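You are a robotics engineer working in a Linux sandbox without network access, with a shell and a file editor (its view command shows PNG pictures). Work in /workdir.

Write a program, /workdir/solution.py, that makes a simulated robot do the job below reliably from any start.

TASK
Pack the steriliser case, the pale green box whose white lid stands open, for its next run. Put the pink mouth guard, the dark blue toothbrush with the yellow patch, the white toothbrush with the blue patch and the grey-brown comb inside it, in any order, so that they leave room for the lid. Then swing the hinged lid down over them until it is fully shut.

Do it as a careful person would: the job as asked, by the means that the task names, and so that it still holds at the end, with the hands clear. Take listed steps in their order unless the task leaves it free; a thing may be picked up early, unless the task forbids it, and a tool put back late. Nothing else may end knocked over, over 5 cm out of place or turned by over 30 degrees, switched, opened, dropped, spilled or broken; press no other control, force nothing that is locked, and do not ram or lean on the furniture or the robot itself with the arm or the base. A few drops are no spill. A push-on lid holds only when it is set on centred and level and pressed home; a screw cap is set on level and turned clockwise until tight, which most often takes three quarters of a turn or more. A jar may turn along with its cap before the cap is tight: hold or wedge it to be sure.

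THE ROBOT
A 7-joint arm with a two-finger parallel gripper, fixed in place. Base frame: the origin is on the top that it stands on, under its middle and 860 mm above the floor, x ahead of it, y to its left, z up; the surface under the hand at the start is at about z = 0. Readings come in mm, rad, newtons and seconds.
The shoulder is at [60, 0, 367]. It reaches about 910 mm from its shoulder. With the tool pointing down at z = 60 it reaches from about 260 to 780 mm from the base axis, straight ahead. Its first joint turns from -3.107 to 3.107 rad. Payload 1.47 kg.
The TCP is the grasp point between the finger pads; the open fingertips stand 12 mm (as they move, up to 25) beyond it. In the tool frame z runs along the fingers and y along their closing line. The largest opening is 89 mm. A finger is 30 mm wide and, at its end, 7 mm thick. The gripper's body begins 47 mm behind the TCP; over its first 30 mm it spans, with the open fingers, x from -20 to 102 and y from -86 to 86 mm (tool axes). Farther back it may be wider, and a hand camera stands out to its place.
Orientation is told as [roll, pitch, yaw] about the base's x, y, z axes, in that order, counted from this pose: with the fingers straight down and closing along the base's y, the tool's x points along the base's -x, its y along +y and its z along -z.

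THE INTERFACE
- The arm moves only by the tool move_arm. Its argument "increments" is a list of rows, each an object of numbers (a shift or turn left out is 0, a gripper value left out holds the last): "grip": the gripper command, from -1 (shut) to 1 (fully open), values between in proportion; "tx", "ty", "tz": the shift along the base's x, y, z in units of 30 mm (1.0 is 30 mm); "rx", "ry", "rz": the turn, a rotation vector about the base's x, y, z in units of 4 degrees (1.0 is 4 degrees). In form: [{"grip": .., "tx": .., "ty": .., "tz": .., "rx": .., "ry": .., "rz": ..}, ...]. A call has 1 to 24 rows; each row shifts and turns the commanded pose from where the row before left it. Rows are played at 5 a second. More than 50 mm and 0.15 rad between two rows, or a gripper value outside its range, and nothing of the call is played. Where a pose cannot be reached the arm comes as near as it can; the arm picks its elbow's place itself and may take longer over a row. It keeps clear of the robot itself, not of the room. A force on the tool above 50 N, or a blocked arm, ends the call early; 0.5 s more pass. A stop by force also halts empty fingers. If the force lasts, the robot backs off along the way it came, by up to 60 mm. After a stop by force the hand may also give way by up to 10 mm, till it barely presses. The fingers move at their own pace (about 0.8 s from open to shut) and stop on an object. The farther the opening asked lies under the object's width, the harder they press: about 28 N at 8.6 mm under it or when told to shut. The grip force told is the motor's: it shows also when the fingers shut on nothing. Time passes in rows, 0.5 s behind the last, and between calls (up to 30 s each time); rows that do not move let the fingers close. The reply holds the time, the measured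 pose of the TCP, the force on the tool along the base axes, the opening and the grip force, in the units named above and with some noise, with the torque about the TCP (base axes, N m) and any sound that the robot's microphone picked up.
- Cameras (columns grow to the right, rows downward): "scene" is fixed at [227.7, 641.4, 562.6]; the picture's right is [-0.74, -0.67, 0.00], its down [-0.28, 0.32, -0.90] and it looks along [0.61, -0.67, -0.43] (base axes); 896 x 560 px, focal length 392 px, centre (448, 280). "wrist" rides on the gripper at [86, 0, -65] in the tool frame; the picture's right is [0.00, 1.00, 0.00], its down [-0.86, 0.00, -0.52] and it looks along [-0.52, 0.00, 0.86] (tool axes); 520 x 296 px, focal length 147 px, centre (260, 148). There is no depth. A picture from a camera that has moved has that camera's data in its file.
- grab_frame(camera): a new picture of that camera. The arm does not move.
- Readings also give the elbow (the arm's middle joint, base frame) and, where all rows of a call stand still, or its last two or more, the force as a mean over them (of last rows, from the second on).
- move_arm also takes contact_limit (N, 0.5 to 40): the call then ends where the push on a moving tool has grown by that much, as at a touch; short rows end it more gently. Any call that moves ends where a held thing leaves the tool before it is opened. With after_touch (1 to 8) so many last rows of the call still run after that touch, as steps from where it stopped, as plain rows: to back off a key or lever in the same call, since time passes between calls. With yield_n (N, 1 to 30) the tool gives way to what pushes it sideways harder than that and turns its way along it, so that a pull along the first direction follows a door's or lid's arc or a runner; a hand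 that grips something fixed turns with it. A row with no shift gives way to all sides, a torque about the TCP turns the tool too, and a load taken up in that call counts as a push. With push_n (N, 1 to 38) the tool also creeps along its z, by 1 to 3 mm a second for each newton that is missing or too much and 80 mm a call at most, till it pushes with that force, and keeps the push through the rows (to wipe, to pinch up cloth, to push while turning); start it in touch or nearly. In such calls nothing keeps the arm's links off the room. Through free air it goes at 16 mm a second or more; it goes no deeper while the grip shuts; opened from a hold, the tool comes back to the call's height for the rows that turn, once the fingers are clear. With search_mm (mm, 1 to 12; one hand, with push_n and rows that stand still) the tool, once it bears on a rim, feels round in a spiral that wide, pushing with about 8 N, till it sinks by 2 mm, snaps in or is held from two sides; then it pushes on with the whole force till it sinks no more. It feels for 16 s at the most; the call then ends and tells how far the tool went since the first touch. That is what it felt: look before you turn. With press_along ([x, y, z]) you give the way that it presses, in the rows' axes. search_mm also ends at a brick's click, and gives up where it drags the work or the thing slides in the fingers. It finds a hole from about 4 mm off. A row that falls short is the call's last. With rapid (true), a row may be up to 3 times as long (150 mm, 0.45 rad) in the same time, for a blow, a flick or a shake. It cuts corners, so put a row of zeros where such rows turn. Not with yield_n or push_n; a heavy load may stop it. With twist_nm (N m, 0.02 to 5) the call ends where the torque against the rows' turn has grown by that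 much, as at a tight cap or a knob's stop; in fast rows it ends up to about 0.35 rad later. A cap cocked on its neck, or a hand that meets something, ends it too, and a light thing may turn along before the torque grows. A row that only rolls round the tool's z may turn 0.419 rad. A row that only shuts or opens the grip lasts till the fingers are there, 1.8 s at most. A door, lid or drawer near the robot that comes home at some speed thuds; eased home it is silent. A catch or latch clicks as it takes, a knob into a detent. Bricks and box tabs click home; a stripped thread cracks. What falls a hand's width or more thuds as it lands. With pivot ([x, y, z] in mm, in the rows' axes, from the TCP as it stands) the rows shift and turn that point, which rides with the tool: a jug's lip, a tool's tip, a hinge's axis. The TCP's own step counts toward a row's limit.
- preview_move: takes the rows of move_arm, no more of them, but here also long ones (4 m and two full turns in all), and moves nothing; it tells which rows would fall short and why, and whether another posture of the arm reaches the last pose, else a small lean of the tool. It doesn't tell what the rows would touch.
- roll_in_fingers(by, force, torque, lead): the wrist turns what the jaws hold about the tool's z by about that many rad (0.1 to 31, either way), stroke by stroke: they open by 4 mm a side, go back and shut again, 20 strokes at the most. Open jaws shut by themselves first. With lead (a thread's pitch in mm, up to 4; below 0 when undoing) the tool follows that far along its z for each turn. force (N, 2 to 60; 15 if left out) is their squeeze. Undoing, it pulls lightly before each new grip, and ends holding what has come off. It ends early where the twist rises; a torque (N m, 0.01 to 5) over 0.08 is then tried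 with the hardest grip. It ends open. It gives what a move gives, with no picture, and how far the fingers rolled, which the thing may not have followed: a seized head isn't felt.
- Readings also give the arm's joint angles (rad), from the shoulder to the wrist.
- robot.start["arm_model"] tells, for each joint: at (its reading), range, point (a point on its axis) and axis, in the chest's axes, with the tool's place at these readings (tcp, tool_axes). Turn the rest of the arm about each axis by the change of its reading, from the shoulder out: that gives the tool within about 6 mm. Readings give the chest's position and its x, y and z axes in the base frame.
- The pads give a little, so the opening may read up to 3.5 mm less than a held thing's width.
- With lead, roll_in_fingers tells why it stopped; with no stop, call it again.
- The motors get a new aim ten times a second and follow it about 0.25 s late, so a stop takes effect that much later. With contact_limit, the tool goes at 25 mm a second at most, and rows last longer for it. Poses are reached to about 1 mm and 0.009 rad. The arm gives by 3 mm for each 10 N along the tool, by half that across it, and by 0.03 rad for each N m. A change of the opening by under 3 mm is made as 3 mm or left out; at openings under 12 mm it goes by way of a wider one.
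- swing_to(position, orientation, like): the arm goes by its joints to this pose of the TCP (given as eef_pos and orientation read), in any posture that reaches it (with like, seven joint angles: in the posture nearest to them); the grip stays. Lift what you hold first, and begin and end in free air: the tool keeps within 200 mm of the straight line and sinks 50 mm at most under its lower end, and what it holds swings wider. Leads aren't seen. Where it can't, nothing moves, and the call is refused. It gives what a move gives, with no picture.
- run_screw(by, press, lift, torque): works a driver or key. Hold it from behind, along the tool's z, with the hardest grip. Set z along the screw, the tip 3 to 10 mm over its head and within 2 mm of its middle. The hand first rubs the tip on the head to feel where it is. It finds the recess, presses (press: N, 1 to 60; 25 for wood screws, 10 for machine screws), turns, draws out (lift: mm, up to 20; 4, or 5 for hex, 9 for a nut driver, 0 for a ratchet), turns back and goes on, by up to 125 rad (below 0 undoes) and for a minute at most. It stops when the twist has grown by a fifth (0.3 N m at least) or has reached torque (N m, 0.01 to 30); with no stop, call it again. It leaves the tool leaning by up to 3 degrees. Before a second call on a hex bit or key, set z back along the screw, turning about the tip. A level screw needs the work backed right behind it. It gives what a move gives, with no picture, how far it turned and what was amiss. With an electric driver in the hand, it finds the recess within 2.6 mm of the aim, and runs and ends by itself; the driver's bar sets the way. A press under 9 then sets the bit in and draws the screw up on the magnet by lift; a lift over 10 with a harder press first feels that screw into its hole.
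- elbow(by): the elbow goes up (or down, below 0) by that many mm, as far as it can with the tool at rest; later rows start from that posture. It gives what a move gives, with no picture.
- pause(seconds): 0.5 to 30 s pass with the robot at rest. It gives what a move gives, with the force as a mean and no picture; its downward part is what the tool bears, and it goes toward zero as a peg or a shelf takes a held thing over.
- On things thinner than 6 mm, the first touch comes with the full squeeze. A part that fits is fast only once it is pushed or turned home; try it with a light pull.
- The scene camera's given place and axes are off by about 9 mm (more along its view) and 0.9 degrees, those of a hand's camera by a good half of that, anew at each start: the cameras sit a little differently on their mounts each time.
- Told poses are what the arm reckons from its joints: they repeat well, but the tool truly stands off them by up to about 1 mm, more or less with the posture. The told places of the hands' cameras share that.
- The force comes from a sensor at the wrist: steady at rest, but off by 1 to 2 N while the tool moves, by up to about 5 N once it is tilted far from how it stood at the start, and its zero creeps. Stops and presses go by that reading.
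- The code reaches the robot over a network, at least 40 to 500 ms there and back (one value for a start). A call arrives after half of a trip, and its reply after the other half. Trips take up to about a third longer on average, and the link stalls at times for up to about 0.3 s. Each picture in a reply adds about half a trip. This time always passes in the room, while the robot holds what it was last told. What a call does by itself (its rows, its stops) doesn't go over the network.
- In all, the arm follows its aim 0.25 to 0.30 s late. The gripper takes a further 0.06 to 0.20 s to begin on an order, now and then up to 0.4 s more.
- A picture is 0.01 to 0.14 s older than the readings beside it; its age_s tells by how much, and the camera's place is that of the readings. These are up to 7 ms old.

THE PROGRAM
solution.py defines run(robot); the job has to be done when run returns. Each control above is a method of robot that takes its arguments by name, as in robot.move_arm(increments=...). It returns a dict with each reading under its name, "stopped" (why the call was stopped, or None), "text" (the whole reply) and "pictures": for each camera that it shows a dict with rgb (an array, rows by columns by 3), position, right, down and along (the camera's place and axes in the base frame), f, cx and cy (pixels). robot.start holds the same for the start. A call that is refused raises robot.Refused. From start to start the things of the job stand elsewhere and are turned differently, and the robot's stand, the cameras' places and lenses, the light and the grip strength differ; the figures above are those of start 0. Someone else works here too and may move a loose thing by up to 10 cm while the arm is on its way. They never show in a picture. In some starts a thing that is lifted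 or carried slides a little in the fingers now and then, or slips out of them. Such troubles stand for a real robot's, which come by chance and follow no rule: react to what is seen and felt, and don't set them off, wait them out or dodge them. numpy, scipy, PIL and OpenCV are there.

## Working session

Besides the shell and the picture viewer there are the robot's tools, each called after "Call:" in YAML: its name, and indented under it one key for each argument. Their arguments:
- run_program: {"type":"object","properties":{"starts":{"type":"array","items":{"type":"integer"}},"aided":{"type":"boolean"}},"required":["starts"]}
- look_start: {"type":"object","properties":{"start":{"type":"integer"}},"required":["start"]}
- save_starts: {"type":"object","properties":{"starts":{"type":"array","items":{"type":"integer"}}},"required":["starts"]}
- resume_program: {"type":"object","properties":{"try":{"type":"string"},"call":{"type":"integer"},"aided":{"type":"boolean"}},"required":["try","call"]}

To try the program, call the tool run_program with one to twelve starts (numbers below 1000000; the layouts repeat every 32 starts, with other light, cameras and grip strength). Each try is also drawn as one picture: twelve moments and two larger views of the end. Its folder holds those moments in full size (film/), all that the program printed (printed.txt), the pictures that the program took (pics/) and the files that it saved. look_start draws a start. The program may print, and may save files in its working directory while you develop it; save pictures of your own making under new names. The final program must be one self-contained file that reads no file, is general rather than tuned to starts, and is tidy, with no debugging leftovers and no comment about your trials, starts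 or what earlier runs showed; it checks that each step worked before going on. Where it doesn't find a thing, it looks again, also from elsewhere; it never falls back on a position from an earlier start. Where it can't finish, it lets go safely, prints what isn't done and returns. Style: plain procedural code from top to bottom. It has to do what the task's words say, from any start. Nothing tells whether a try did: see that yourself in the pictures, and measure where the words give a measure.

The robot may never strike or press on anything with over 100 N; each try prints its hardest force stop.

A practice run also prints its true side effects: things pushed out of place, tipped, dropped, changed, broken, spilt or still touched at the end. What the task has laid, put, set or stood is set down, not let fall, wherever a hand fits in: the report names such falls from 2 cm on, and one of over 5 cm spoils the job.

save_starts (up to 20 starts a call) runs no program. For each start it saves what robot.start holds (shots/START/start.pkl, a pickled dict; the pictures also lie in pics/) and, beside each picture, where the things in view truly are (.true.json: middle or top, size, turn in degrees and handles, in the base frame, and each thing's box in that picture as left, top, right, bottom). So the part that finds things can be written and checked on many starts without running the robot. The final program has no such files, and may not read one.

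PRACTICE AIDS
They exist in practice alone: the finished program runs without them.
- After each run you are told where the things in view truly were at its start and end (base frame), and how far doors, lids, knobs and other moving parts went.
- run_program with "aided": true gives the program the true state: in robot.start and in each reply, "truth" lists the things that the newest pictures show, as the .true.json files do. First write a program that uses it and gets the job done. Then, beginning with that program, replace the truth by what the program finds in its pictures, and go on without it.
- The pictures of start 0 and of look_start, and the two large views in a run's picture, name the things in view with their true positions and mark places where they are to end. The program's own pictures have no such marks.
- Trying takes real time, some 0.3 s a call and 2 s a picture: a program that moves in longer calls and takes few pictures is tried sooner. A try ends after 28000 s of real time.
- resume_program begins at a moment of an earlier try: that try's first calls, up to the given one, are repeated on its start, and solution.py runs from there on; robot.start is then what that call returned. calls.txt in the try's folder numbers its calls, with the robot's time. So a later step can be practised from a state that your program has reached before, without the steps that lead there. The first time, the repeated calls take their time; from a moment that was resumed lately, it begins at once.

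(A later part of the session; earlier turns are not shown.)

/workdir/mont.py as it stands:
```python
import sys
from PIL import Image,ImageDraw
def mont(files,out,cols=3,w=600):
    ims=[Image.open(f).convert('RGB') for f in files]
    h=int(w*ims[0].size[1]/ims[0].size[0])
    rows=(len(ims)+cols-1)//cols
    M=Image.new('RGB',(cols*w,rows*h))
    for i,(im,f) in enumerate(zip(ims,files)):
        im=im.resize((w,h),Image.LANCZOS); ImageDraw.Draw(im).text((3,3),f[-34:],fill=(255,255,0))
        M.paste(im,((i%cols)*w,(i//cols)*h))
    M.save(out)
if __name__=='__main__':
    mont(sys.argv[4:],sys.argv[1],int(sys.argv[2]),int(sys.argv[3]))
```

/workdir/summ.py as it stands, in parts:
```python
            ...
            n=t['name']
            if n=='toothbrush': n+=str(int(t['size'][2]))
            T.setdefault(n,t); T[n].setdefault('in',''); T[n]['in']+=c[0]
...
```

View /workdir/v/a.jpg

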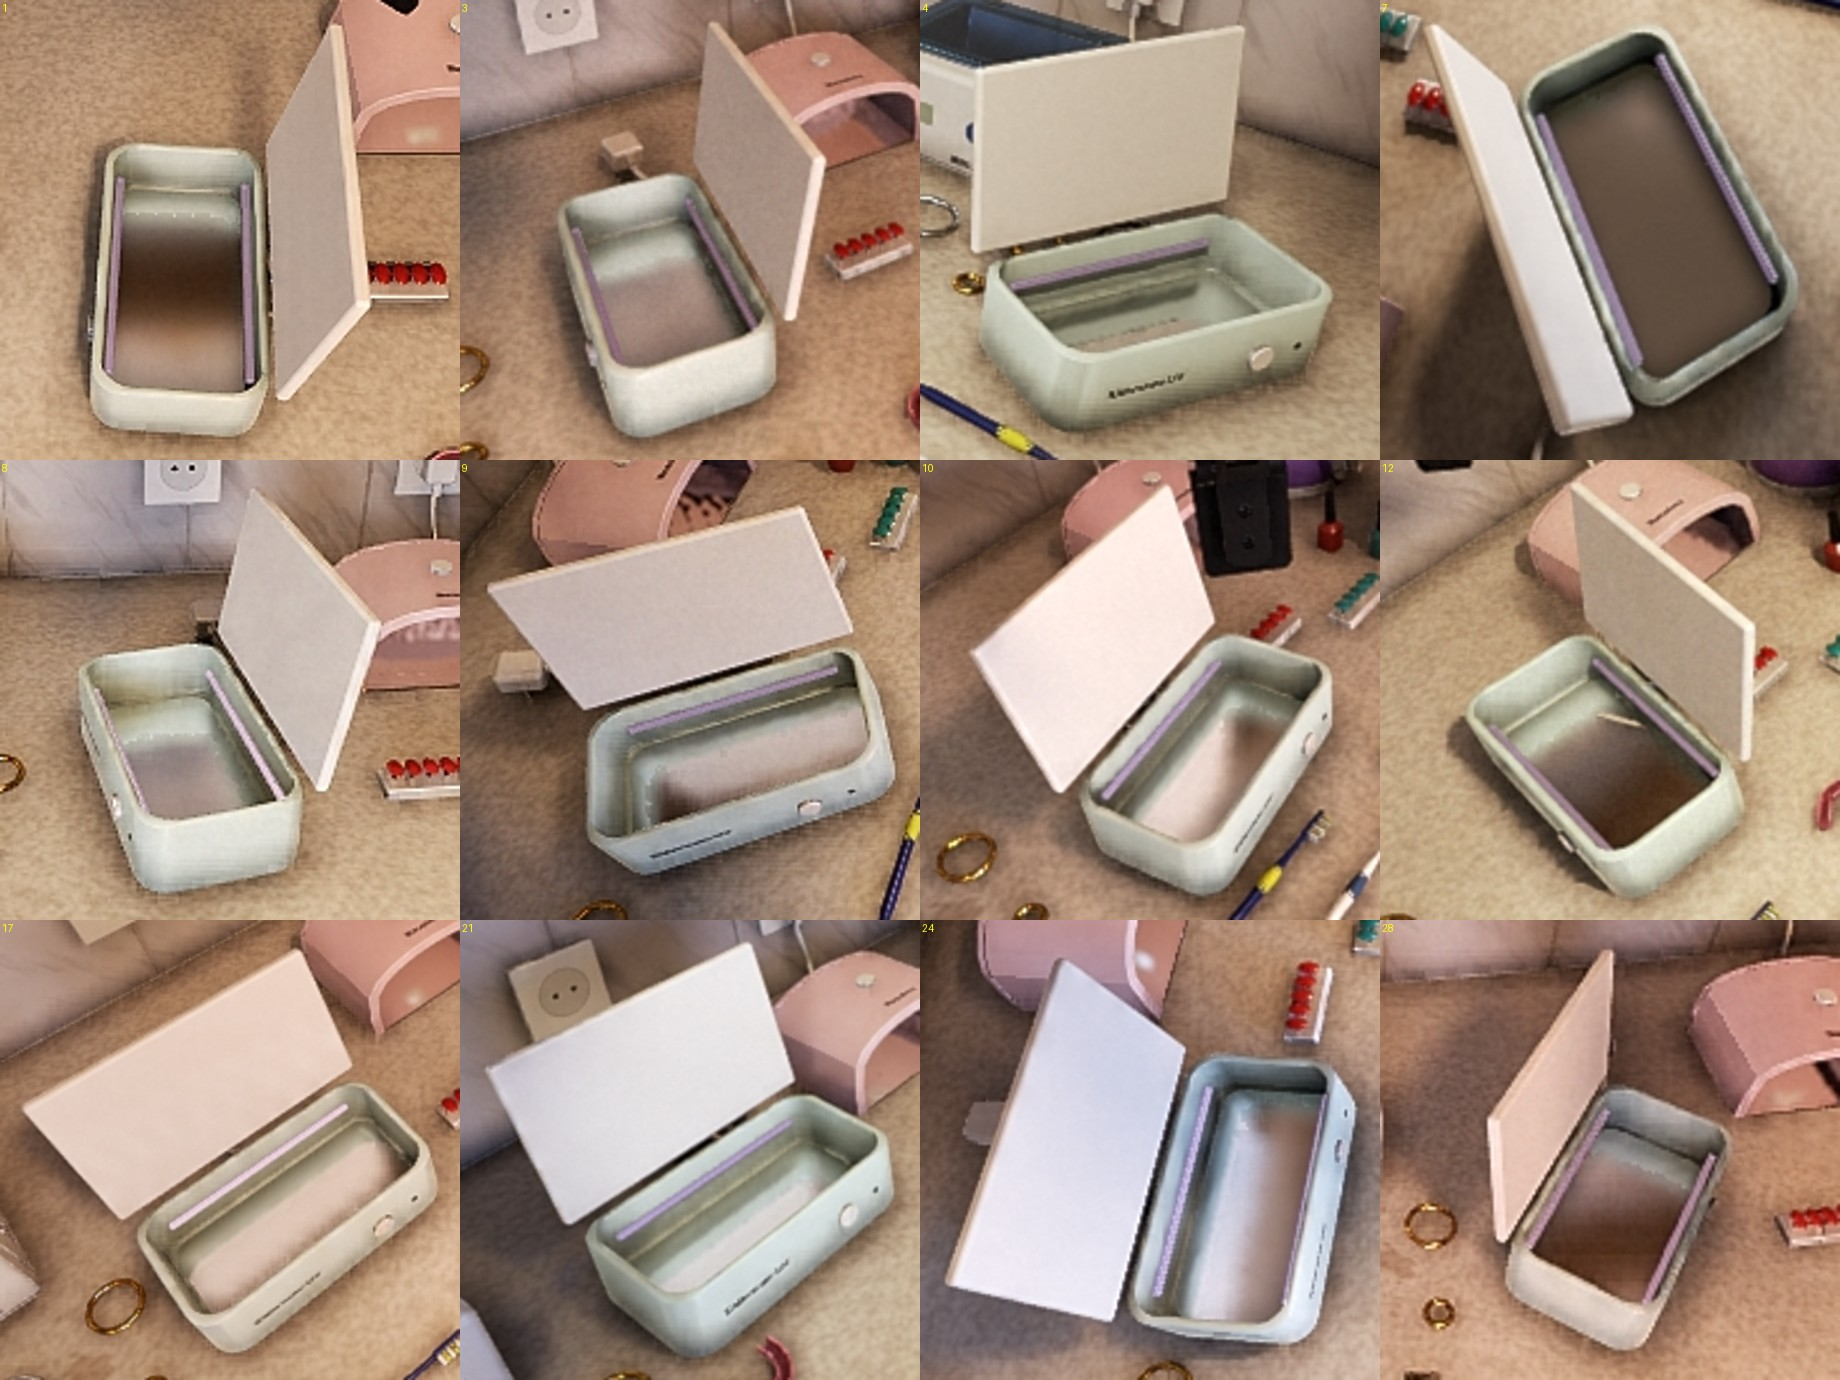

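```bash
cd /workdir; cat > lib.py <<'E'
import json,pickle,numpy as np,cv2
from PIL import Image,ImageDraw
def load(s): return pickle.load(open(f'/workdir/shots/{s}/start.pkl','rb'))
def truth(s):
    T={}
    for c in ('scene','wrist'):
        for t in json.load(open(f'/workdir/shots/{s}/pics/000_{c}.true.json'))['things']:
            n=t['name']
            if n=='toothbrush': n+=str(int(t['size'][2]))
            T.setdefault(n,t)
    return T
def loadpic(f):
    d=json.load(open(f[:-4]+'.json'))
    for k in ('position','right','down','along'): d[k]=np.array(d[k])
    d['rgb']=np.array(Image.open(f).convert('RGB'))
    return d
def proj(p,P):
    d=np.asarray(P,float)-p['position']
    z=d@p['along']
    return np.stack([p['cx']+p['f']*(d@p['right'])/z,p['cy']+p['f']*(d@p['down'])/z],-1)
def ray(p,u,v):
    return p['along']+p['right']*(u-p['cx'])/p['f']+p['down']*(v-p['cy'])/p['f']
def onplane(p,u,v,z):
    r=ray(p,u,v); return p['position']+r*(z-p['position'][2])/r[2]
def patch(p,o,ex,ey,nx,ny,step):
    a=(np.arange(nx)-(nx-1)/2)*step;b=(np.arange(ny)-(ny-1)/2)*step
    P=np.array(o)+a[None,:,None]*np.array(ex)+b[:,None,None]*np.array(ey)
    uv=(proj(p,P)-0.5).astype(np.float32)
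    return cv2.remap(p['rgb'],uv[...,0],uv[...,1],cv2.INTER_CUBIC)
def grid(ims,cols,out,labels=None):
    h=max(i.shape[0] for i in ims);w=max(i.shape[1] for i in ims)
    rows=(len(ims)+cols-1)//cols
    M=Image.new('RGB',(cols*w,rows*h))
    for i,im in enumerate(ims):
        im=Image.fromarray(im).convert('RGB')
        if labels: ImageDraw.Draw(im).text((2,2),str(labels[i]),fill=(0,255,255))
        M.paste(im,(i%cols*w,i//cols*h))
    M.save(out,quality=88)
E
python3 - <<'E'
from lib import *
ims=[]
for s in (1,6,7,8,25,30):
    p=load(s)['pictures']['scene']
    im=p['rgb'].copy()
    for z,c in ((0,(0,255,0)),(100,(255,0,0))):
        P=[[-170,-150,z],[150,-150,z],[150,150,z],[-170,150,z]]
        cv2.polylines(im,[proj(p,P).astype(np.int32)],True,c,1)
    u=proj(p,[80,0,50]).astype(int)
    im=np.pad((255*(im/255)**.55).astype(np.uint8),((300,300),(300,300),(0,0)))[u[1]+300-150:u[1]+450,u[0]+300-170:u[0]+470]
    ims.append(cv2.resize(im,None,fx=1.6,fy=1.6))
grid(ims,3,'v/a.jpg')
E
```

```text
(no output)
```

View /workdir/v/a.jpg

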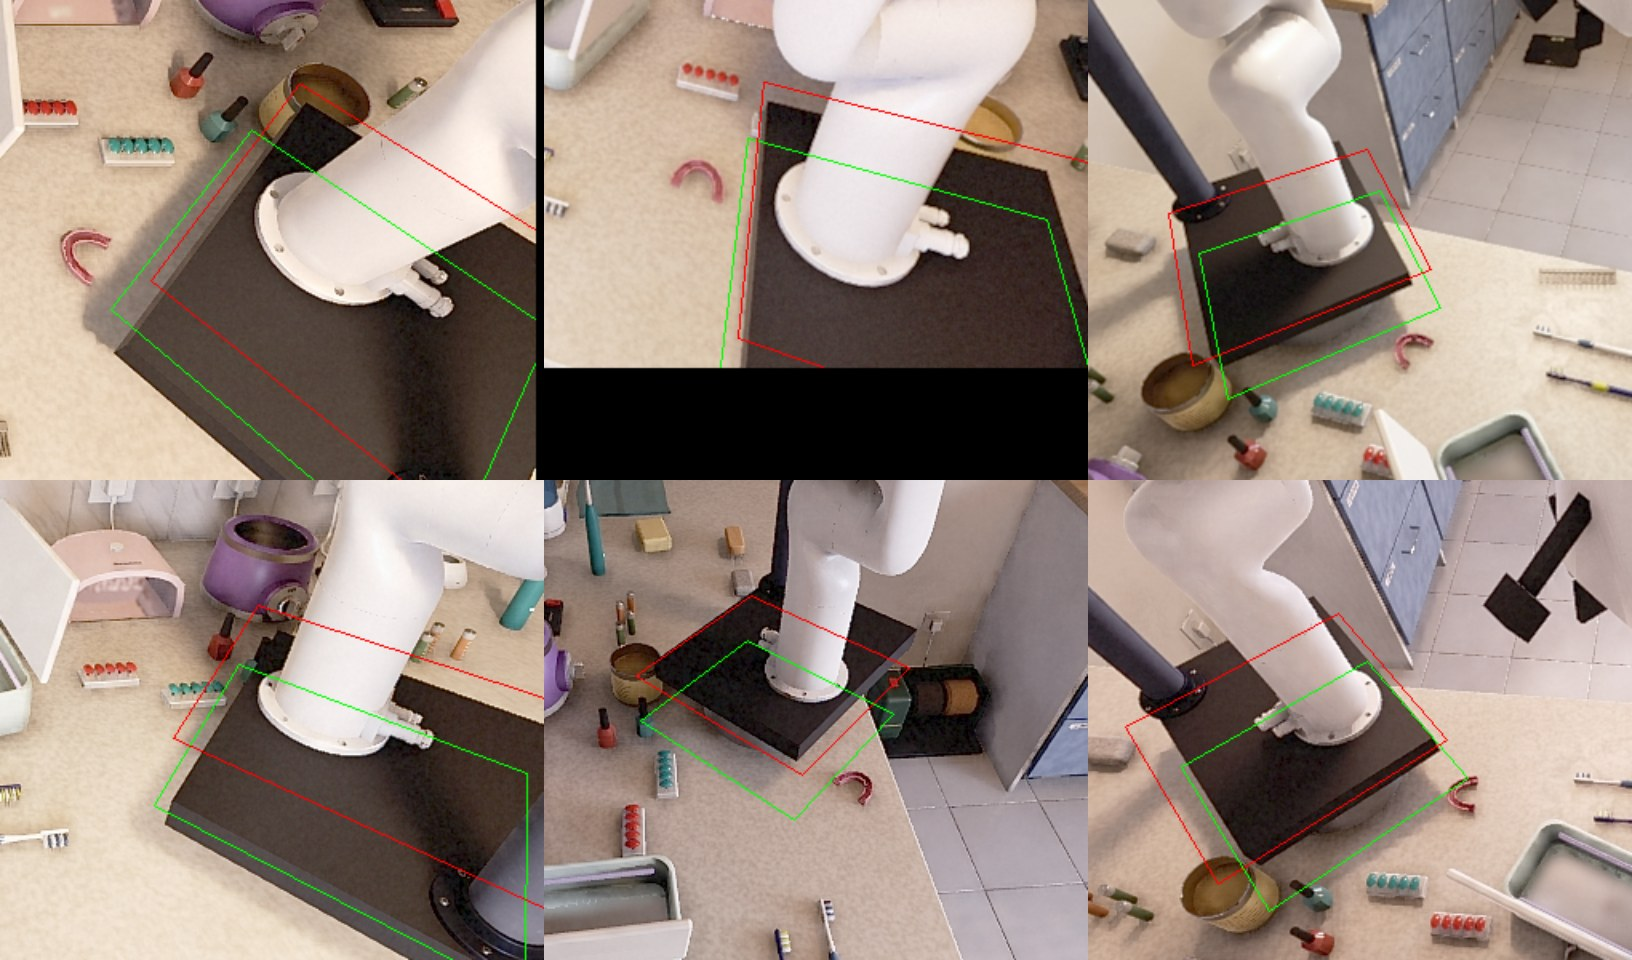

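```bash
cd /workdir; cat > base.py <<'E'
import numpy as np, pickle
from scipy.spatial.transform import Rotation as Rot
DOWN=np.diag([-1.,1.,-1.])
S={}
def tool(rep): return Rot.from_euler('xyz',rep['orientation']).as_matrix()@DOWN
def yawR(deg): return Rot.from_euler('z',deg,degrees=True).as_matrix()@DOWN
def rows_to(p0,R0,p,R,grip=None,step=45.,turn=8.):
    d=np.array(p,float)-p0; w=Rot.from_matrix(R@R0.T).as_rotvec(degrees=True)
    n=max(1,int(np.ceil(max(np.linalg.norm(d)/step,np.linalg.norm(w)/turn))))
    r=dict(zip(('tx','ty','tz','rx','ry','rz'),map(float,list(d/n/30)+list(w/n/4))))
    if grip is not None: r['grip']=float(grip/44.5-1)
    return [dict(r) for _ in range(n)]
def go(robot,p,R=None,grip=None,step=45.,turn=8.,**k):
    rep=S.get('r',robot.start)
    R0=tool(rep)
    if R is None: R=R0
    rows=rows_to(np.array(rep['eef_pos']),R0,p,R,grip,step,turn)
    for i in range(0,len(rows),24):
        rep=robot.move_arm(increments=rows[i:i+24],**k); S['r']=rep
        if rep['stopped']: print('STOP',rep['stopped']); break
    print('go',np.round(p),rep['eef_pos'],rep['orientation'],'F',rep['contact_force'],'w',rep['width'],rep['joint angles'],'t',rep['clock'])
    return rep
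def prev(robot,p,R):
    rep=S.get('r',robot.start)
    rows=rows_to(np.array(rep['eef_pos']),tool(rep),p,R,None,100,30)
    return robot.preview_move(increments=rows)
E
cat base.py > solution.py; cat >> solution.py <<'E'
def run(robot):
    r=go(robot,[400,200,400],yawR(0))
    print(r['text']); print(r.keys(), r['pictures'].keys())
    for p in ([191,-79,26],[209,-58,26],[97,-187,26],[128,-168,26],[210,124,26],[611,-481,26]):
        for y in (0,90,180,-90):
            r=prev(robot,p,yawR(y)); print(p,y,r['text'])
    print(r.keys())
    c=robot.start['pictures']['scene']
    p=c['position']+c['along']*330+[0,0,-50]
    az=np.degrees(np.arctan2(c['along'][1],c['along'][0]))
    for y,g in ((0,89),(0,40),(0,0),(90,0)):
        go(robot,p,yawR(az+y),g)
        robot.pause(seconds=1)
        r=robot.grab_frame(camera='scene'); print(r['text'])
        robot.grab_frame(camera='wrist')
E
```

```text
(no output)
```

Call:
run_program:
  starts: [0]
  aided: true

```text
start 0: the program ran to its end; ended at 23 s after 41 calls; force stops 0; side effects: none; picture: runs/003_start0/film.png
truly, at the start (base frame, mm): mouth guard middle [341.0, 127.0, 6.0], turned -28.0 degrees; UV steriliser middle [535.0, -299.0, 38.0], turned -96.0 degrees; toothbrush middle [592.0, -49.0, 6.0], turned -92.0 degrees; toothbrush middle [559.0, 13.0, 6.0], turned -92.0 degrees; comb middle [749.0, 34.0, 3.0], turned 102.0 degrees; UV steriliser lid middle [622.0, -306.0, 147.0], turned to 103.5 degrees (shut 0.0, open 105.0); red gel nail stand middle [350.0, -230.0, 13.0], turned 180.0 degrees; teal gel nail stand middle [250.0, -180.0, 13.0], turned 180.0 degrees; UV steriliser start button middle [464.0, -337.0, 39.0], slid to -0.0 (shut 0.0, open 3.0)
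truly, at the end (base frame, mm): mouth guard middle [341.0, 127.0, 6.0], turned -28.0 degrees; UV steriliser middle [535.0, -299.0, 38.0], turned -96.0 degrees; toothbrush middle [592.0, -49.0, 6.0], turned -92.0 degrees; toothbrush middle [559.0, 13.0, 6.0], turned -92.0 degrees; comb middle [749.0, 34.0, 3.0], turned 102.0 degrees; UV steriliser lid middle [622.0, -306.0, 147.0], turned to 103.5 degrees (shut 0.0, open 105.0)
truly, parts that move: UV steriliser lid turns from 0 (shut) to 105 (open) degrees: 103.5 at the start, 103.5 to 103.5 on the way, 103.5 at the end; UV steriliser start button slides from 0 (shut) to 3 (open) mm: -0 at the start, -0 to -0 on the way, -0 at the end
reaches the last pose from here; it does with the tool turned by [-0.192, 0.192, 0.0] rad about the base axes)
[210, 124, 26] 90 would fall short: row 5 (row 5: the arm would meet the robot's body; short by 24.0 mm and 0.087 rad; no clear posture reaches the last pose from here; it does with the tool turned by [0.0, 0.262, 0.0] rad about the base axes)
[210, 124, 26] 180 would fall short: row 4, 5, 6 (row 4: joint 2, 7 at its end (1 is at the shoulder); short by 71.0 mm and 0.541 rad; another posture of the arm reaches the last pose)
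[210, 124, 26] -90 would fall short: row 5 (row 5: the arm would meet the robot's body; short by 22.0 mm and 0.087 rad; no clear posture reaches the last pose from here; it does with the tool turned by [0.0, 0.262, 0.0] rad about the base axes)
[611, -481, 26] 0 would fall short: row 8, 9 (row 8: joint 7 at its end (1 is at the shoulder); short by 88.0 mm and 0.0 rad; no clear posture reaches the last pose from here; it does with the tool turned by [-0.524, 0.0, 0.0] rad about the base axes)
[611, -481, 26] 90 would fall short: row 4, 5, 6, 7, 8, 9 (row 4: joint 7 at its end (1 is at the shoulder); short by 22.0 mm and 0.052 rad; no clear posture reaches the last pose from here; it does with the tool turned by [0.0, -0.524, 0.0] rad about the base axes)
[611, -481, 26] 180 would fall short: row 3, 4, 5, 6, 7, 8, 9 (row 3: joint 2, 7 at its end (1 is at the shoulder); short by 28.0 mm and 0.105 rad; no clear posture reaches the last pose from here; it does with the tool turned by [0.0, -0.524, 0.0] rad about the base axes)
[611, -481, 26] -90 would fall short: row 9 (row 9: the arm is stretched; short by 17.0 mm and 0.035 rad; no clear posture reaches the last pose from here; it does with the tool turned by [0.0, -0.524, 0.0] rad about the base axes)
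dict_keys(['stopped', 'text', 'would fall short', 'truth', 'pictures'])
go [427. 419. 372.] [427.0, 419.9, 371.5] [0.0, 0.002, -0.839] F [0.0, 0.2, -0.3] w 88.8 [1.695, 0.483, -1.087, 1.545, 0.435, 1.377, -1.733] t 8.0
taken
go [427. 419. 372.] [427.2, 420.2, 372.9] [0.002, -0.005, -0.837] F [0.3, -0.1, 0.1] w 39.7 [1.696, 0.483, -1.086, 1.539, 0.428, 1.379, -1.728] t 12.3
taken
go [427. 419. 372.] [427.7, 419.3, 371.5] [-0.007, 0.004, -0.838] F [0.2, -0.1, 0.2] w 0.0 [1.679, 0.487, -1.077, 1.532, 0.436, 1.389, -1.735] t 15.7
taken
go [427. 419. 372.] [427.4, 419.2, 371.9] [0.004, 0.0, 0.735] F [0.1, 0.0, -0.1] w 0.0 [1.007, 0.281, -0.185, 1.562, 0.058, 1.304, -3.063] t 21.0
taken
```

```bash
cd /workdir; head -c 5200 runs/003_start0/printed.txt; ls runs/003_start0 runs/003_start0/pics runs/003_start0/film; head -5 runs/003_start0/calls.txt | cut -c1-300
```

```text
go [400 200 400] [400.0, 198.9, 400.1] [0.002, 0.0, 0.0] F [0.0, 0.1, -0.1] w 88.8 [1.728, -0.576, -0.942, 2.103, -0.463, 1.419, -2.196] t 2.6
clock: 2.6
eef_pos: [400.0, 198.9, 400.1]
orientation: [0.002, 0.0, 0.0]
contact_force: [0.0, 0.1, -0.1]
torque: [0.01, 0.02, 0.0]
width: 88.8
grip_force: 0.1
joint angles: [1.728, -0.576, -0.942, 2.103, -0.463, 1.419, -2.196]
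elbow: [123.2, -125.9, 629.0]
joints allow a turn about the tool's z of: [5.585, -1.396]
chest position: [0.0, 0.2, 367.1]
chest axes: [[1.0, 0.0, 0.0], [0.0, 1.0, 0.0], [0.0, 0.0, 1.0]]
dict_keys(['stopped', 'text', 'clock', 'eef_pos', 'orientation', 'contact_force', 'torque', 'width', 'grip_force', 'joint angles', 'elbow', "joints allow a turn about the tool's z of", 'chest position', 'chest axes', 'truth', 'pictures']) dict_keys([])
[191, -79, 26] 0 would fall short: row 5, 6 (row 5: the arm would meet the robot's body; short by 36.0 mm and 0.0 rad; no clear posture reaches the last pose from here; it does with the tool turned by [0.0, 0.262, 0.0] rad about the base axes)
[191, -79, 26] 90 would fall short: row 4, 5, 6 (row 4: joint 2, 7 at its end (1 is at the shoulder); short by 18.0 mm and 0.052 rad; no clear posture reaches the last pose from here; it does with the tool turned by [0.0, 0.524, 0.0] rad about the base axes)
[191, -79, 26] 180 would fall short: row 3, 4, 5, 6 (row 3: joint 2, 7 at its end (1 is at the shoulder); short by 35.0 mm and 0.227 rad; another posture of the arm reaches the last pose)
[191, -79, 26] -90 would fall short: row 6 (row 6: the arm would meet the robot's body; short by 49.0 mm and 0.157 rad; no clear posture reaches the last pose from here; it does with the tool turned by [0.0, 0.524, 0.0] rad about the base axes)
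[209, -58, 26] 0 would fall short: row 5 (row 5: the arm would meet the robot's body; short by 82.0 mm and 0.0 rad; no clear posture reaches the last pose from here; it does with the tool turned by [0.192, 0.192, 0.0] rad about the base axes)
[209, -58, 26] 90 would fall short: row 4, 5 (row 4: joint 2, 7 at its end (1 is at the shoulder); short by 74.0 mm and 0.244 rad; no clear posture reaches the last pose from here; it does with the tool turned by [0.0, 0.262, 0.0] rad about the base axes)
[209, -58, 26] 180 would fall short: row 3, 4, 5, 6 (row 3: joint 2, 7 at its end (1 is at the shoulder); short by 32.0 mm and 0.209 rad; another posture of the arm reaches the last pose)
[209, -58, 26] -90 would fall short: row 5 (row 5: the arm would meet the robot's body; short by 27.0 mm and 0.087 rad; no clear posture reaches the last pose from here; it does with the tool turned by [0.0, 0.262, 0.0] rad about the base axes)
[97, -187, 26] 0 would fall short: row 4, 5, 6, 7 (row 4: the arm would meet the robot's body; short by 21.0 mm and 0.0 rad; no clear posture reaches the last pose from here; it does with the tool turned by [0.524, 0.0, 0.0] rad about the base axes)
[97, -187, 26] 90 would fall short: row 4, 5, 6, 7 (row 4: joint 2, 7 at its end (1 is at the shoulder); short by 19.0 mm and 0.052 rad; another posture of the arm reaches the last pose)
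[97, -187, 26] 180 would fall short: row 3, 4, 5, 6, 7 (row 3: joint 2, 7 at its end (1 is at the shoulder); short by 14.0 mm and 0.07 rad; no clear posture reaches the last pose from here; it does with the tool turned by [0.524, 0.0, 0.0] rad about the base axes)
[97, -187, 26] -90 would fall short: row 5, 6, 7 (row 5: joint 2, 4 at its end (1 is at the shoulder); short by 61.0 mm and 0.14 rad; no clear posture reaches the last pose from here; it does with the tool turned by [0.192, 0.192, 0.0] rad about the base axes)
[128, -168, 26] 0 would fall short: row 4, 5, 6 (row 4: the arm would meet the robot's body; short by 20.0 mm and 0.0 rad; no clear posture reaches the last pose from here)
[128, -168, 26] 90 would fall short: row 4, 5, 6 (row 4: joint 2, 7 at its end (1 is at the shoulder); short by 63.0 mm and 0.175 rad; another posture of the arm reaches the last pose)
[128, -168, 26] 180 would fall short: row 3, 4, 5, 6 (row 3: joint 2, 7 at its end (1 is at the shoulder); short by 53.0 mm and 0.279 rad; no clear posture reaches the last pose from here)
[128, -168, 26] -90 would fall short: row 5, 6 (row 5: joint 2, 4 at its end (1 is at the shoulder); short by 99.0 mm and 0.279 rad; no clear posture reaches the last pose from here; it does with the tool turned by [0.192, 0.192, 0.0] rad about the base axes)
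[210, 124, 26] 0 would fall short: row 5 (row 5: the arm would meet the robot's body; short by 16.0 mm and 0.0 rad; no clear posture reaches the last pose from here; it does with the tool turned by [-0.192, 0.192, 0.0] rad about the base axes)
[210, 124, 26] 90 would fall short: row 5 (row 5: the arm would meet the robot's body; short by 24.0 mm and 0.087 rad; no clear posture reaches the last pose from here; it does with the tool turned by [0.0, 0.262, 0.0] rad about the base axes)
[210, 124, 26] 180 would fall short: row 4, 5, 6 (row 4: joint 2, 7 at its end (1 is at the shoulder); short by 71.0 mm and 0.541 rad; another posture of the arm reaches the last pose)
[210, 124, 26] -90 would fall short: row 5 (row 5: the arm would meet the robotruns/003_start0:
calls.txt
film
film.png
pics
printed.txt
solution.py

runs/003_start0/film:
00_0s.png
01_5s.png
02_5s.png
03_10s.png
04_14s.png
05_14s.png
06_17s.png
07_17s.png
08_23s.png
09_23s.png
10_23s.png
11_23s.png

runs/003_start0/pics:
000_scene.json
000_scene.png
000_wrist.json
000_wrist.png
029_scene.json
029_scene.png
030_wrist.json
030_wrist.png
033_scene.json
033_scene.png
034_wrist.json
034_wrist.png
037_scene.json
037_scene.png
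038_wrist.json
038_wrist.png
042_scene.json
042_scene.png
043_wrist.json
043_wrist.png
1 2.6 s move_arm
2 2.7 s preview_move
3 2.9 s preview_move
4 3.0 s preview_move
5 3.1 s preview_move
```

```bash
cd /workdir; python3 - <<'E'
from lib import *
from base import *
ims=[]
for f,pos,ori,ax in (('029',[427.0, 419.9, 371.5],[0.0, 0.002, -0.839],1),('033',[427.2, 420.2, 372.9],[0.002, -0.005, -0.837],1),('037',[427.7, 419.3, 371.5],[-0.007, 0.004, -0.838],1),('042',[427.4, 419.2, 371.9],[0.004, 0.0, 0.735],0)):
    p=loadpic(f'runs/003_start0/pics/{f}_scene.png')
    R=tool({'orientation':ori})
    o=np.array(pos)-R[:,2]*100
    im=patch(p,o,R[:,ax],R[:,2],480,640,0.5)
    im=(255*(im/255)**.6).astype(np.uint8)
    for k in range(-100,101,20):
        cv2.line(im,(240+2*k,0),(240+2*k,640),(0,255,0) if k==0 else (0,160,160),1)
    for k in range(-240,61,20):
        y=320+2*(k+100); cv2.line(im,(0,y),(480,y),(0,255,0) if k==0 else (0,160,160),1); cv2.putText(im,str(k),(0,y),0,.4,(255,255,0))
    ims.append(im)
grid(ims,4,'v/a.jpg')
grid([loadpic(f'runs/003_start0/pics/{f}_wrist.png')['rgb'] for f in ('030','034','038')],3,'v/b.jpg')
E
```

```text
(no output)
```

View /workdir/v/a.jpg

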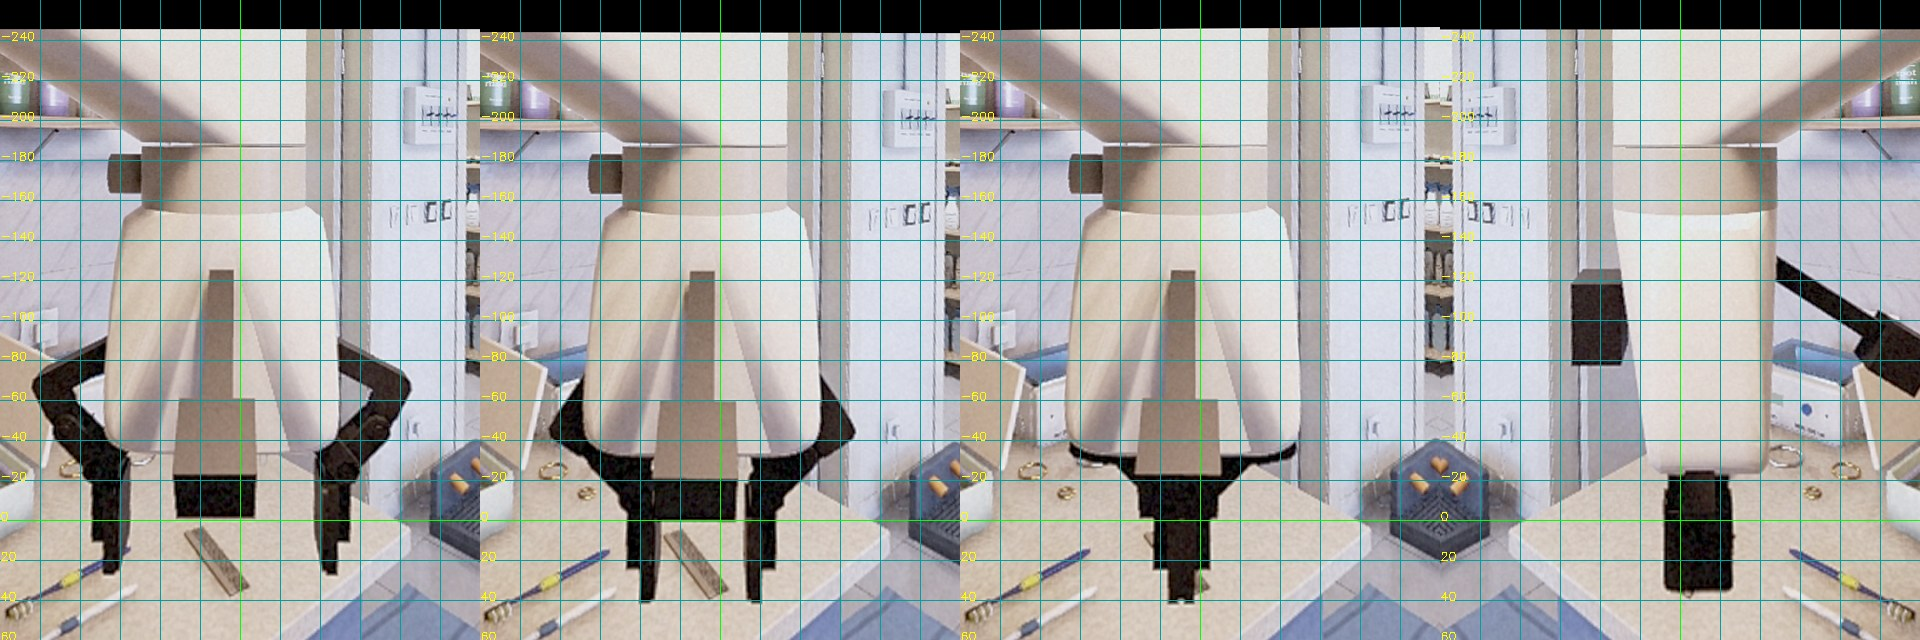

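View /workdir/v/b.jpg

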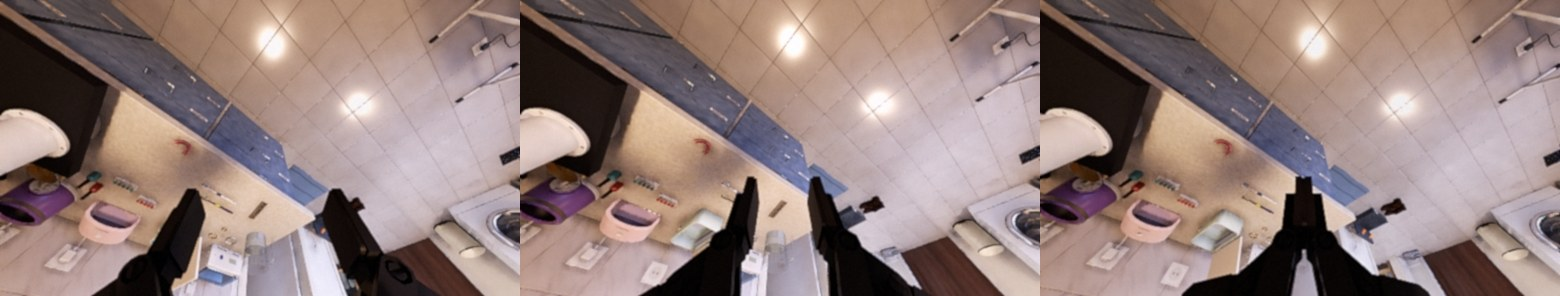

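```bash
cd /workdir
cat base.py > solution.py; cat >> solution.py <<'E'
def T(r,n): return [t for t in r['truth'] if t['name']==n]
def run(robot):
    st=robot.start
    case=T(st,'UV steriliser')[0]
    c=np.array(case['centre']);c[2]=0; a=np.radians(case['yaw'])
    ex=np.array([np.cos(a),np.sin(a),0]);ey=np.array([-np.sin(a),np.cos(a),0]);ez=np.array([0,0,1.])
    r=robot.swing_to(position=[450,-50,300],orientation=[0,0,np.pi],like=[-0.1,-0.2,0,1.2,0,1.4,0]);S['r']=r;print(r['text'])
    def look(): return robot.grab_frame(camera='wrist')
    look(); robot.grab_frame(camera='scene')
    for n in ('mouth guard','toothbrush','comb'):
        for t in T(st,n):
            p=np.array(t['centre'])
            go(robot,[p[0]+50,p[1],50],yawR(180),89); look()
    go(robot,[560,100,50],yawR(180),0);robot.pause(seconds=1)
    r=go(robot,[560,100,15],yawR(180),0,step=2,contact_limit=4);print(r['text'])
    for w in (20,40,60,75,89):
        go(robot,[560,100,35],yawR(180),w);robot.pause(seconds=.5)
        r=go(robot,[560,100,5],yawR(180),w,step=2,contact_limit=4)
    go(robot,[560,100,270],yawR(180),89)
    y=case['yaw']+90   # camera toward the front
    y=case['yaw']
    go(robot,c-20*ey+270*ez,yawR(y)); look()
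    go(robot,c-30*ey+50*ex+170*ez,yawR(y)); look()
    go(robot,c-30*ey+50*ex+100*ez,yawR(y)); look()
    go(robot,c-10*ey+110*ez,yawR(y),0); robot.pause(seconds=1); look()
    r=go(robot,c-10*ey+20*ez,yawR(y),0,step=3,contact_limit=4);print(r['text']); look(); robot.grab_frame(camera='scene')
    z=r['eef_pos'][2]+3
    go(robot,c-10*ey+z*ez,yawR(y),20)
    r=go(robot,c-60*ey+z*ez,yawR(y),20,step=2,contact_limit=1.5); print('front',(r['eef_pos']-c)@ey, r['torque'],T(look(),'UV steriliser'))
    r=go(robot,c+40*ey+z*ez,yawR(y),20,step=2,contact_limit=1.5); r2=look(); print('back',(r['eef_pos']-c)@ey, r['torque'],T(r2,'UV steriliser'),T(r2,'UV steriliser lid'))
    case=T(r2,'UV steriliser')[0]
    c=np.array(case['centre']);c[2]=0; a=np.radians(case['yaw'])
    ex=np.array([np.cos(a),np.sin(a),0]);ey=np.array([-np.sin(a),np.cos(a),0])
    go(robot,c-10*ey+z*ez,yawR(y),0)
    go(robot,c-10*ey+270*ez,yawR(y),0)
    go(robot,c+125*ey+270*ez,yawR(y),0)
    go(robot,c+125*ey+215*ez,yawR(y),0)
    for th in (100,90,80,70,60,50,40,30,20,10,5,0):
        t=np.radians(th)
        p=c+(67-115*np.cos(t)+4*np.sin(t)+7)*ey+(73+115*np.sin(t)+4*np.cos(t)+25)*ez
        r=go(robot,p,yawR(y),0,step=5,contact_limit=20)
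        print(th,[l for l in r['text'].split('\n') if 'sound' in l or 'heard' in l],[(t['now'],t['centre'],t['handles']) for t in T(robot.grab_frame(camera='scene'),'UV steriliser lid')])
    r=go(robot,p-10*ez,yawR(y),0,step=1,contact_limit=10);print(r['text'])
    go(robot,p+100*ez,yawR(y),89);look(); robot.grab_frame(camera='scene')
E
```

```text
(no output)
```

Call:
run_program:
  starts: [4]
  aided: true

```text
start 4: the program ran to its end; ended at 108 s after 79 calls; force stops 0; side effects: none; picture: runs/004_start4/film.png
truly, at the start (base frame, mm): mouth guard middle [264.0, 92.0, 6.0], turned 153.0 degrees; UV steriliser middle [474.0, -206.0, 35.0], turned -117.0 degrees; toothbrush middle [492.0, -49.0, 6.0], turned -92.0 degrees; toothbrush middle [459.0, 13.0, 6.0], turned -92.0 degrees; comb middle [654.0, 53.0, 3.0], turned 5.0 degrees; UV steriliser lid middle [547.0, -244.0, 145.0], turned to 100.1 degrees (shut 0.0, open 105.0); UV steriliser start button middle [394.0, -216.0, 35.0], slid to -0.0 (shut 0.0, open 3.0)
truly, at the end (base frame, mm): mouth guard middle [264.0, 92.0, 6.0], turned 153.0 degrees; UV steriliser middle [475.0, -207.0, 35.0], turned -117.0 degrees; toothbrush middle [492.0, -49.0, 6.0], turned -92.0 degrees; toothbrush middle [459.0, 13.0, 6.0], turned -92.0 degrees; comb middle [654.0, 53.0, 3.0], turned 5.0 degrees; UV steriliser lid middle [469.0, -204.0, 76.0], turned to -0.0 degrees (shut 0.0, open 105.0); UV steriliser start button middle [394.0, -216.0, 35.0], slid to -0.0 (shut 0.0, open 3.0); UV steriliser cord middle [537.0, -273.0, 31.0]; UV steriliser plug middle [548.0, -306.0, 22.0], turned -179.0 degrees; gold ring middle [620.0, -190.0, 3.0], turned 180.0 degrees; red gel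 nail stand middle [250.0, -230.0, 13.0], turned 180.0 degrees; brass hoop middle [610.0, -280.0, 3.0], turned 180.0 degrees; silver bangle middle [710.0, -250.0, 4.0], turned 180.0 degrees; ultrasonic bath start button middle [715.0, -333.0, 55.0], slid to -0.0 (shut 0.0, open 3.0); teal gel nail stand middle [150.0, -180.0, 13.0], turned 180.0 degrees; nail lamp start button middle [180.0, -440.0, 94.0], slid to -0.0 (shut 0.0, open 3.0)
truly, parts that move: UV steriliser lid turns from 0 (shut) to 105 (open) degrees: 100.1 at the start, -0 to 105 on the way, -0 at the end; UV steriliser start button slides from 0 (shut) to 3 (open) mm: -0 at the start, -0 to -0 on the way, -0 at the end; nail drawer slides from 0 (shut) to 400 (open) mm: 0 at the start, 0 to 0 on the way, 0 at the end; ultrasonic bath lid turns from 0 (shut) to 105 (open) degrees: -0 at the start, -0 to -0 on the way, -0 at the end; ultrasonic bath start button slides from 0 (shut) to 3 (open) mm: -0 at the start, -0 to -0 on the way, -0 at the end; nail lamp start button slides from 0 (shut) to 3 (open) mm: -0 at the start, -0 to -0 on the way, -0 at the end
0, -0.6, -0.7] w 0.0 [-0.391, 0.192, -0.07, 2.239, 0.017, 0.712, -1.578] t 92.3
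50 [] [(48.5, [492.0, -216.0, 130.0], [[452.0, -195.0, 183.0]])]
go [ 464. -201.  175.] [464.1, -201.7, 175.0] [0.0, -0.002, -2.037] F [0.4, -0.5, -0.3] w 0.0 [-0.393, 0.183, -0.07, 2.3, 0.019, 0.658, -1.581] t 94.4
40 ['heard: thud'] [(-0.0, [468.0, -203.0, 76.0], [[406.0, -172.0, 77.0]])]
go [ 453. -195.  159.] [452.7, -194.4, 158.9] [0.002, 0.007, -2.046] F [0.5, -0.3, -0.5] w 0.0 [-0.394, 0.185, -0.066, 2.361, 0.035, 0.593, -1.583] t 96.4
30 [] [(-0.0, [468.0, -203.0, 76.0], [[406.0, -172.0, 77.0]])]
go [ 445. -191.  141.] [445.2, -191.3, 141.3] [-0.002, -0.002, -2.045] F [0.0, -0.4, -0.2] w 0.0 [-0.389, 0.211, -0.068, 2.393, 0.024, 0.539, -1.574] t 98.3
20 [] [(-0.0, [468.0, -203.0, 76.0], [[406.0, -172.0, 77.0]])]
go [ 440. -188.  122.] [439.2, -188.2, 121.2] [-0.002, -0.002, -2.04] F [0.1, -0.6, -0.4] w 0.0 [-0.393, 0.25, -0.065, 2.421, 0.031, 0.475, -1.585] t 100.4
10 [] [(-0.0, [468.0, -203.0, 76.0], [[406.0, -172.0, 77.0]])]
go [ 438. -188.  112.] [438.2, -188.0, 112.0] [-0.002, -0.002, -2.037] F [0.6, -0.3, -0.1] w 0.0 [-0.396, 0.274, -0.061, 2.424, 0.035, 0.447, -1.592] t 101.9
5 [] [(-0.0, [468.0, -203.0, 76.0], [[406.0, -172.0, 77.0]])]
go [ 437. -187.  102.] [438.2, -187.4, 105.4] [0.008, 0.002, -2.047] F [-1.7, 0.4, 6.8] w 0.0 [-0.398, 0.29, -0.058, 2.435, 0.047, 0.41, -1.59] t 103.6
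0 [] [(-0.0, [468.0, -203.0, 76.0], [[406.0, -172.0, 77.0]])]
STOP stopped in row 6: the force on the tool changed by as much as was asked; the commanded pose now lies on the row's line, as far along as the tool got
go [ 437. -187.   92.] [438.4, -187.6, 105.5] [0.007, 0.003, -2.045] F [-0.5, -0.4, 0.8] w 0.0 [-0.401, 0.291, -0.056, 2.431, 0.047, 0.414, -1.593] t 105.7
clock: 105.7
eef_pos: [438.4, -187.6, 105.5]
orientation: [0.007, 0.003, -2.045]
contact_force: [-0.5, -0.4, 0.8]
torque: [0.07, 0.03, -0.02]
width: 0.0
grip_force: 21.7
joint angles: [-0.401, 0.291, -0.056, 2.431, 0.047, 0.414, -1.593]
elbow: [181.9, -55.1, 633.0]
joints allow a turn about the tool's z of: [5.411, -2.269]
chest position: [0.0, 0.0, 366.9]
chest axes: [[1.0, 0.0, 0.0], [0.0, 1.0, 0.0], [0.0, 0.0, 1.0]]
stopped in row 6: the force on the tool changed by as much as was asked; the commanded pose now lies on the row's line, as far along as the tool got
go [ 437. -187.  202.] [437.3, -187.7, 202.0] [-0.007, 0.002, -2.046] F [0.4, -0.4, 0.0] w 88.8 [-0.393, 0.04, -0.07, 2.389, 0.009, 0.719, -1.566] t 107.7
```

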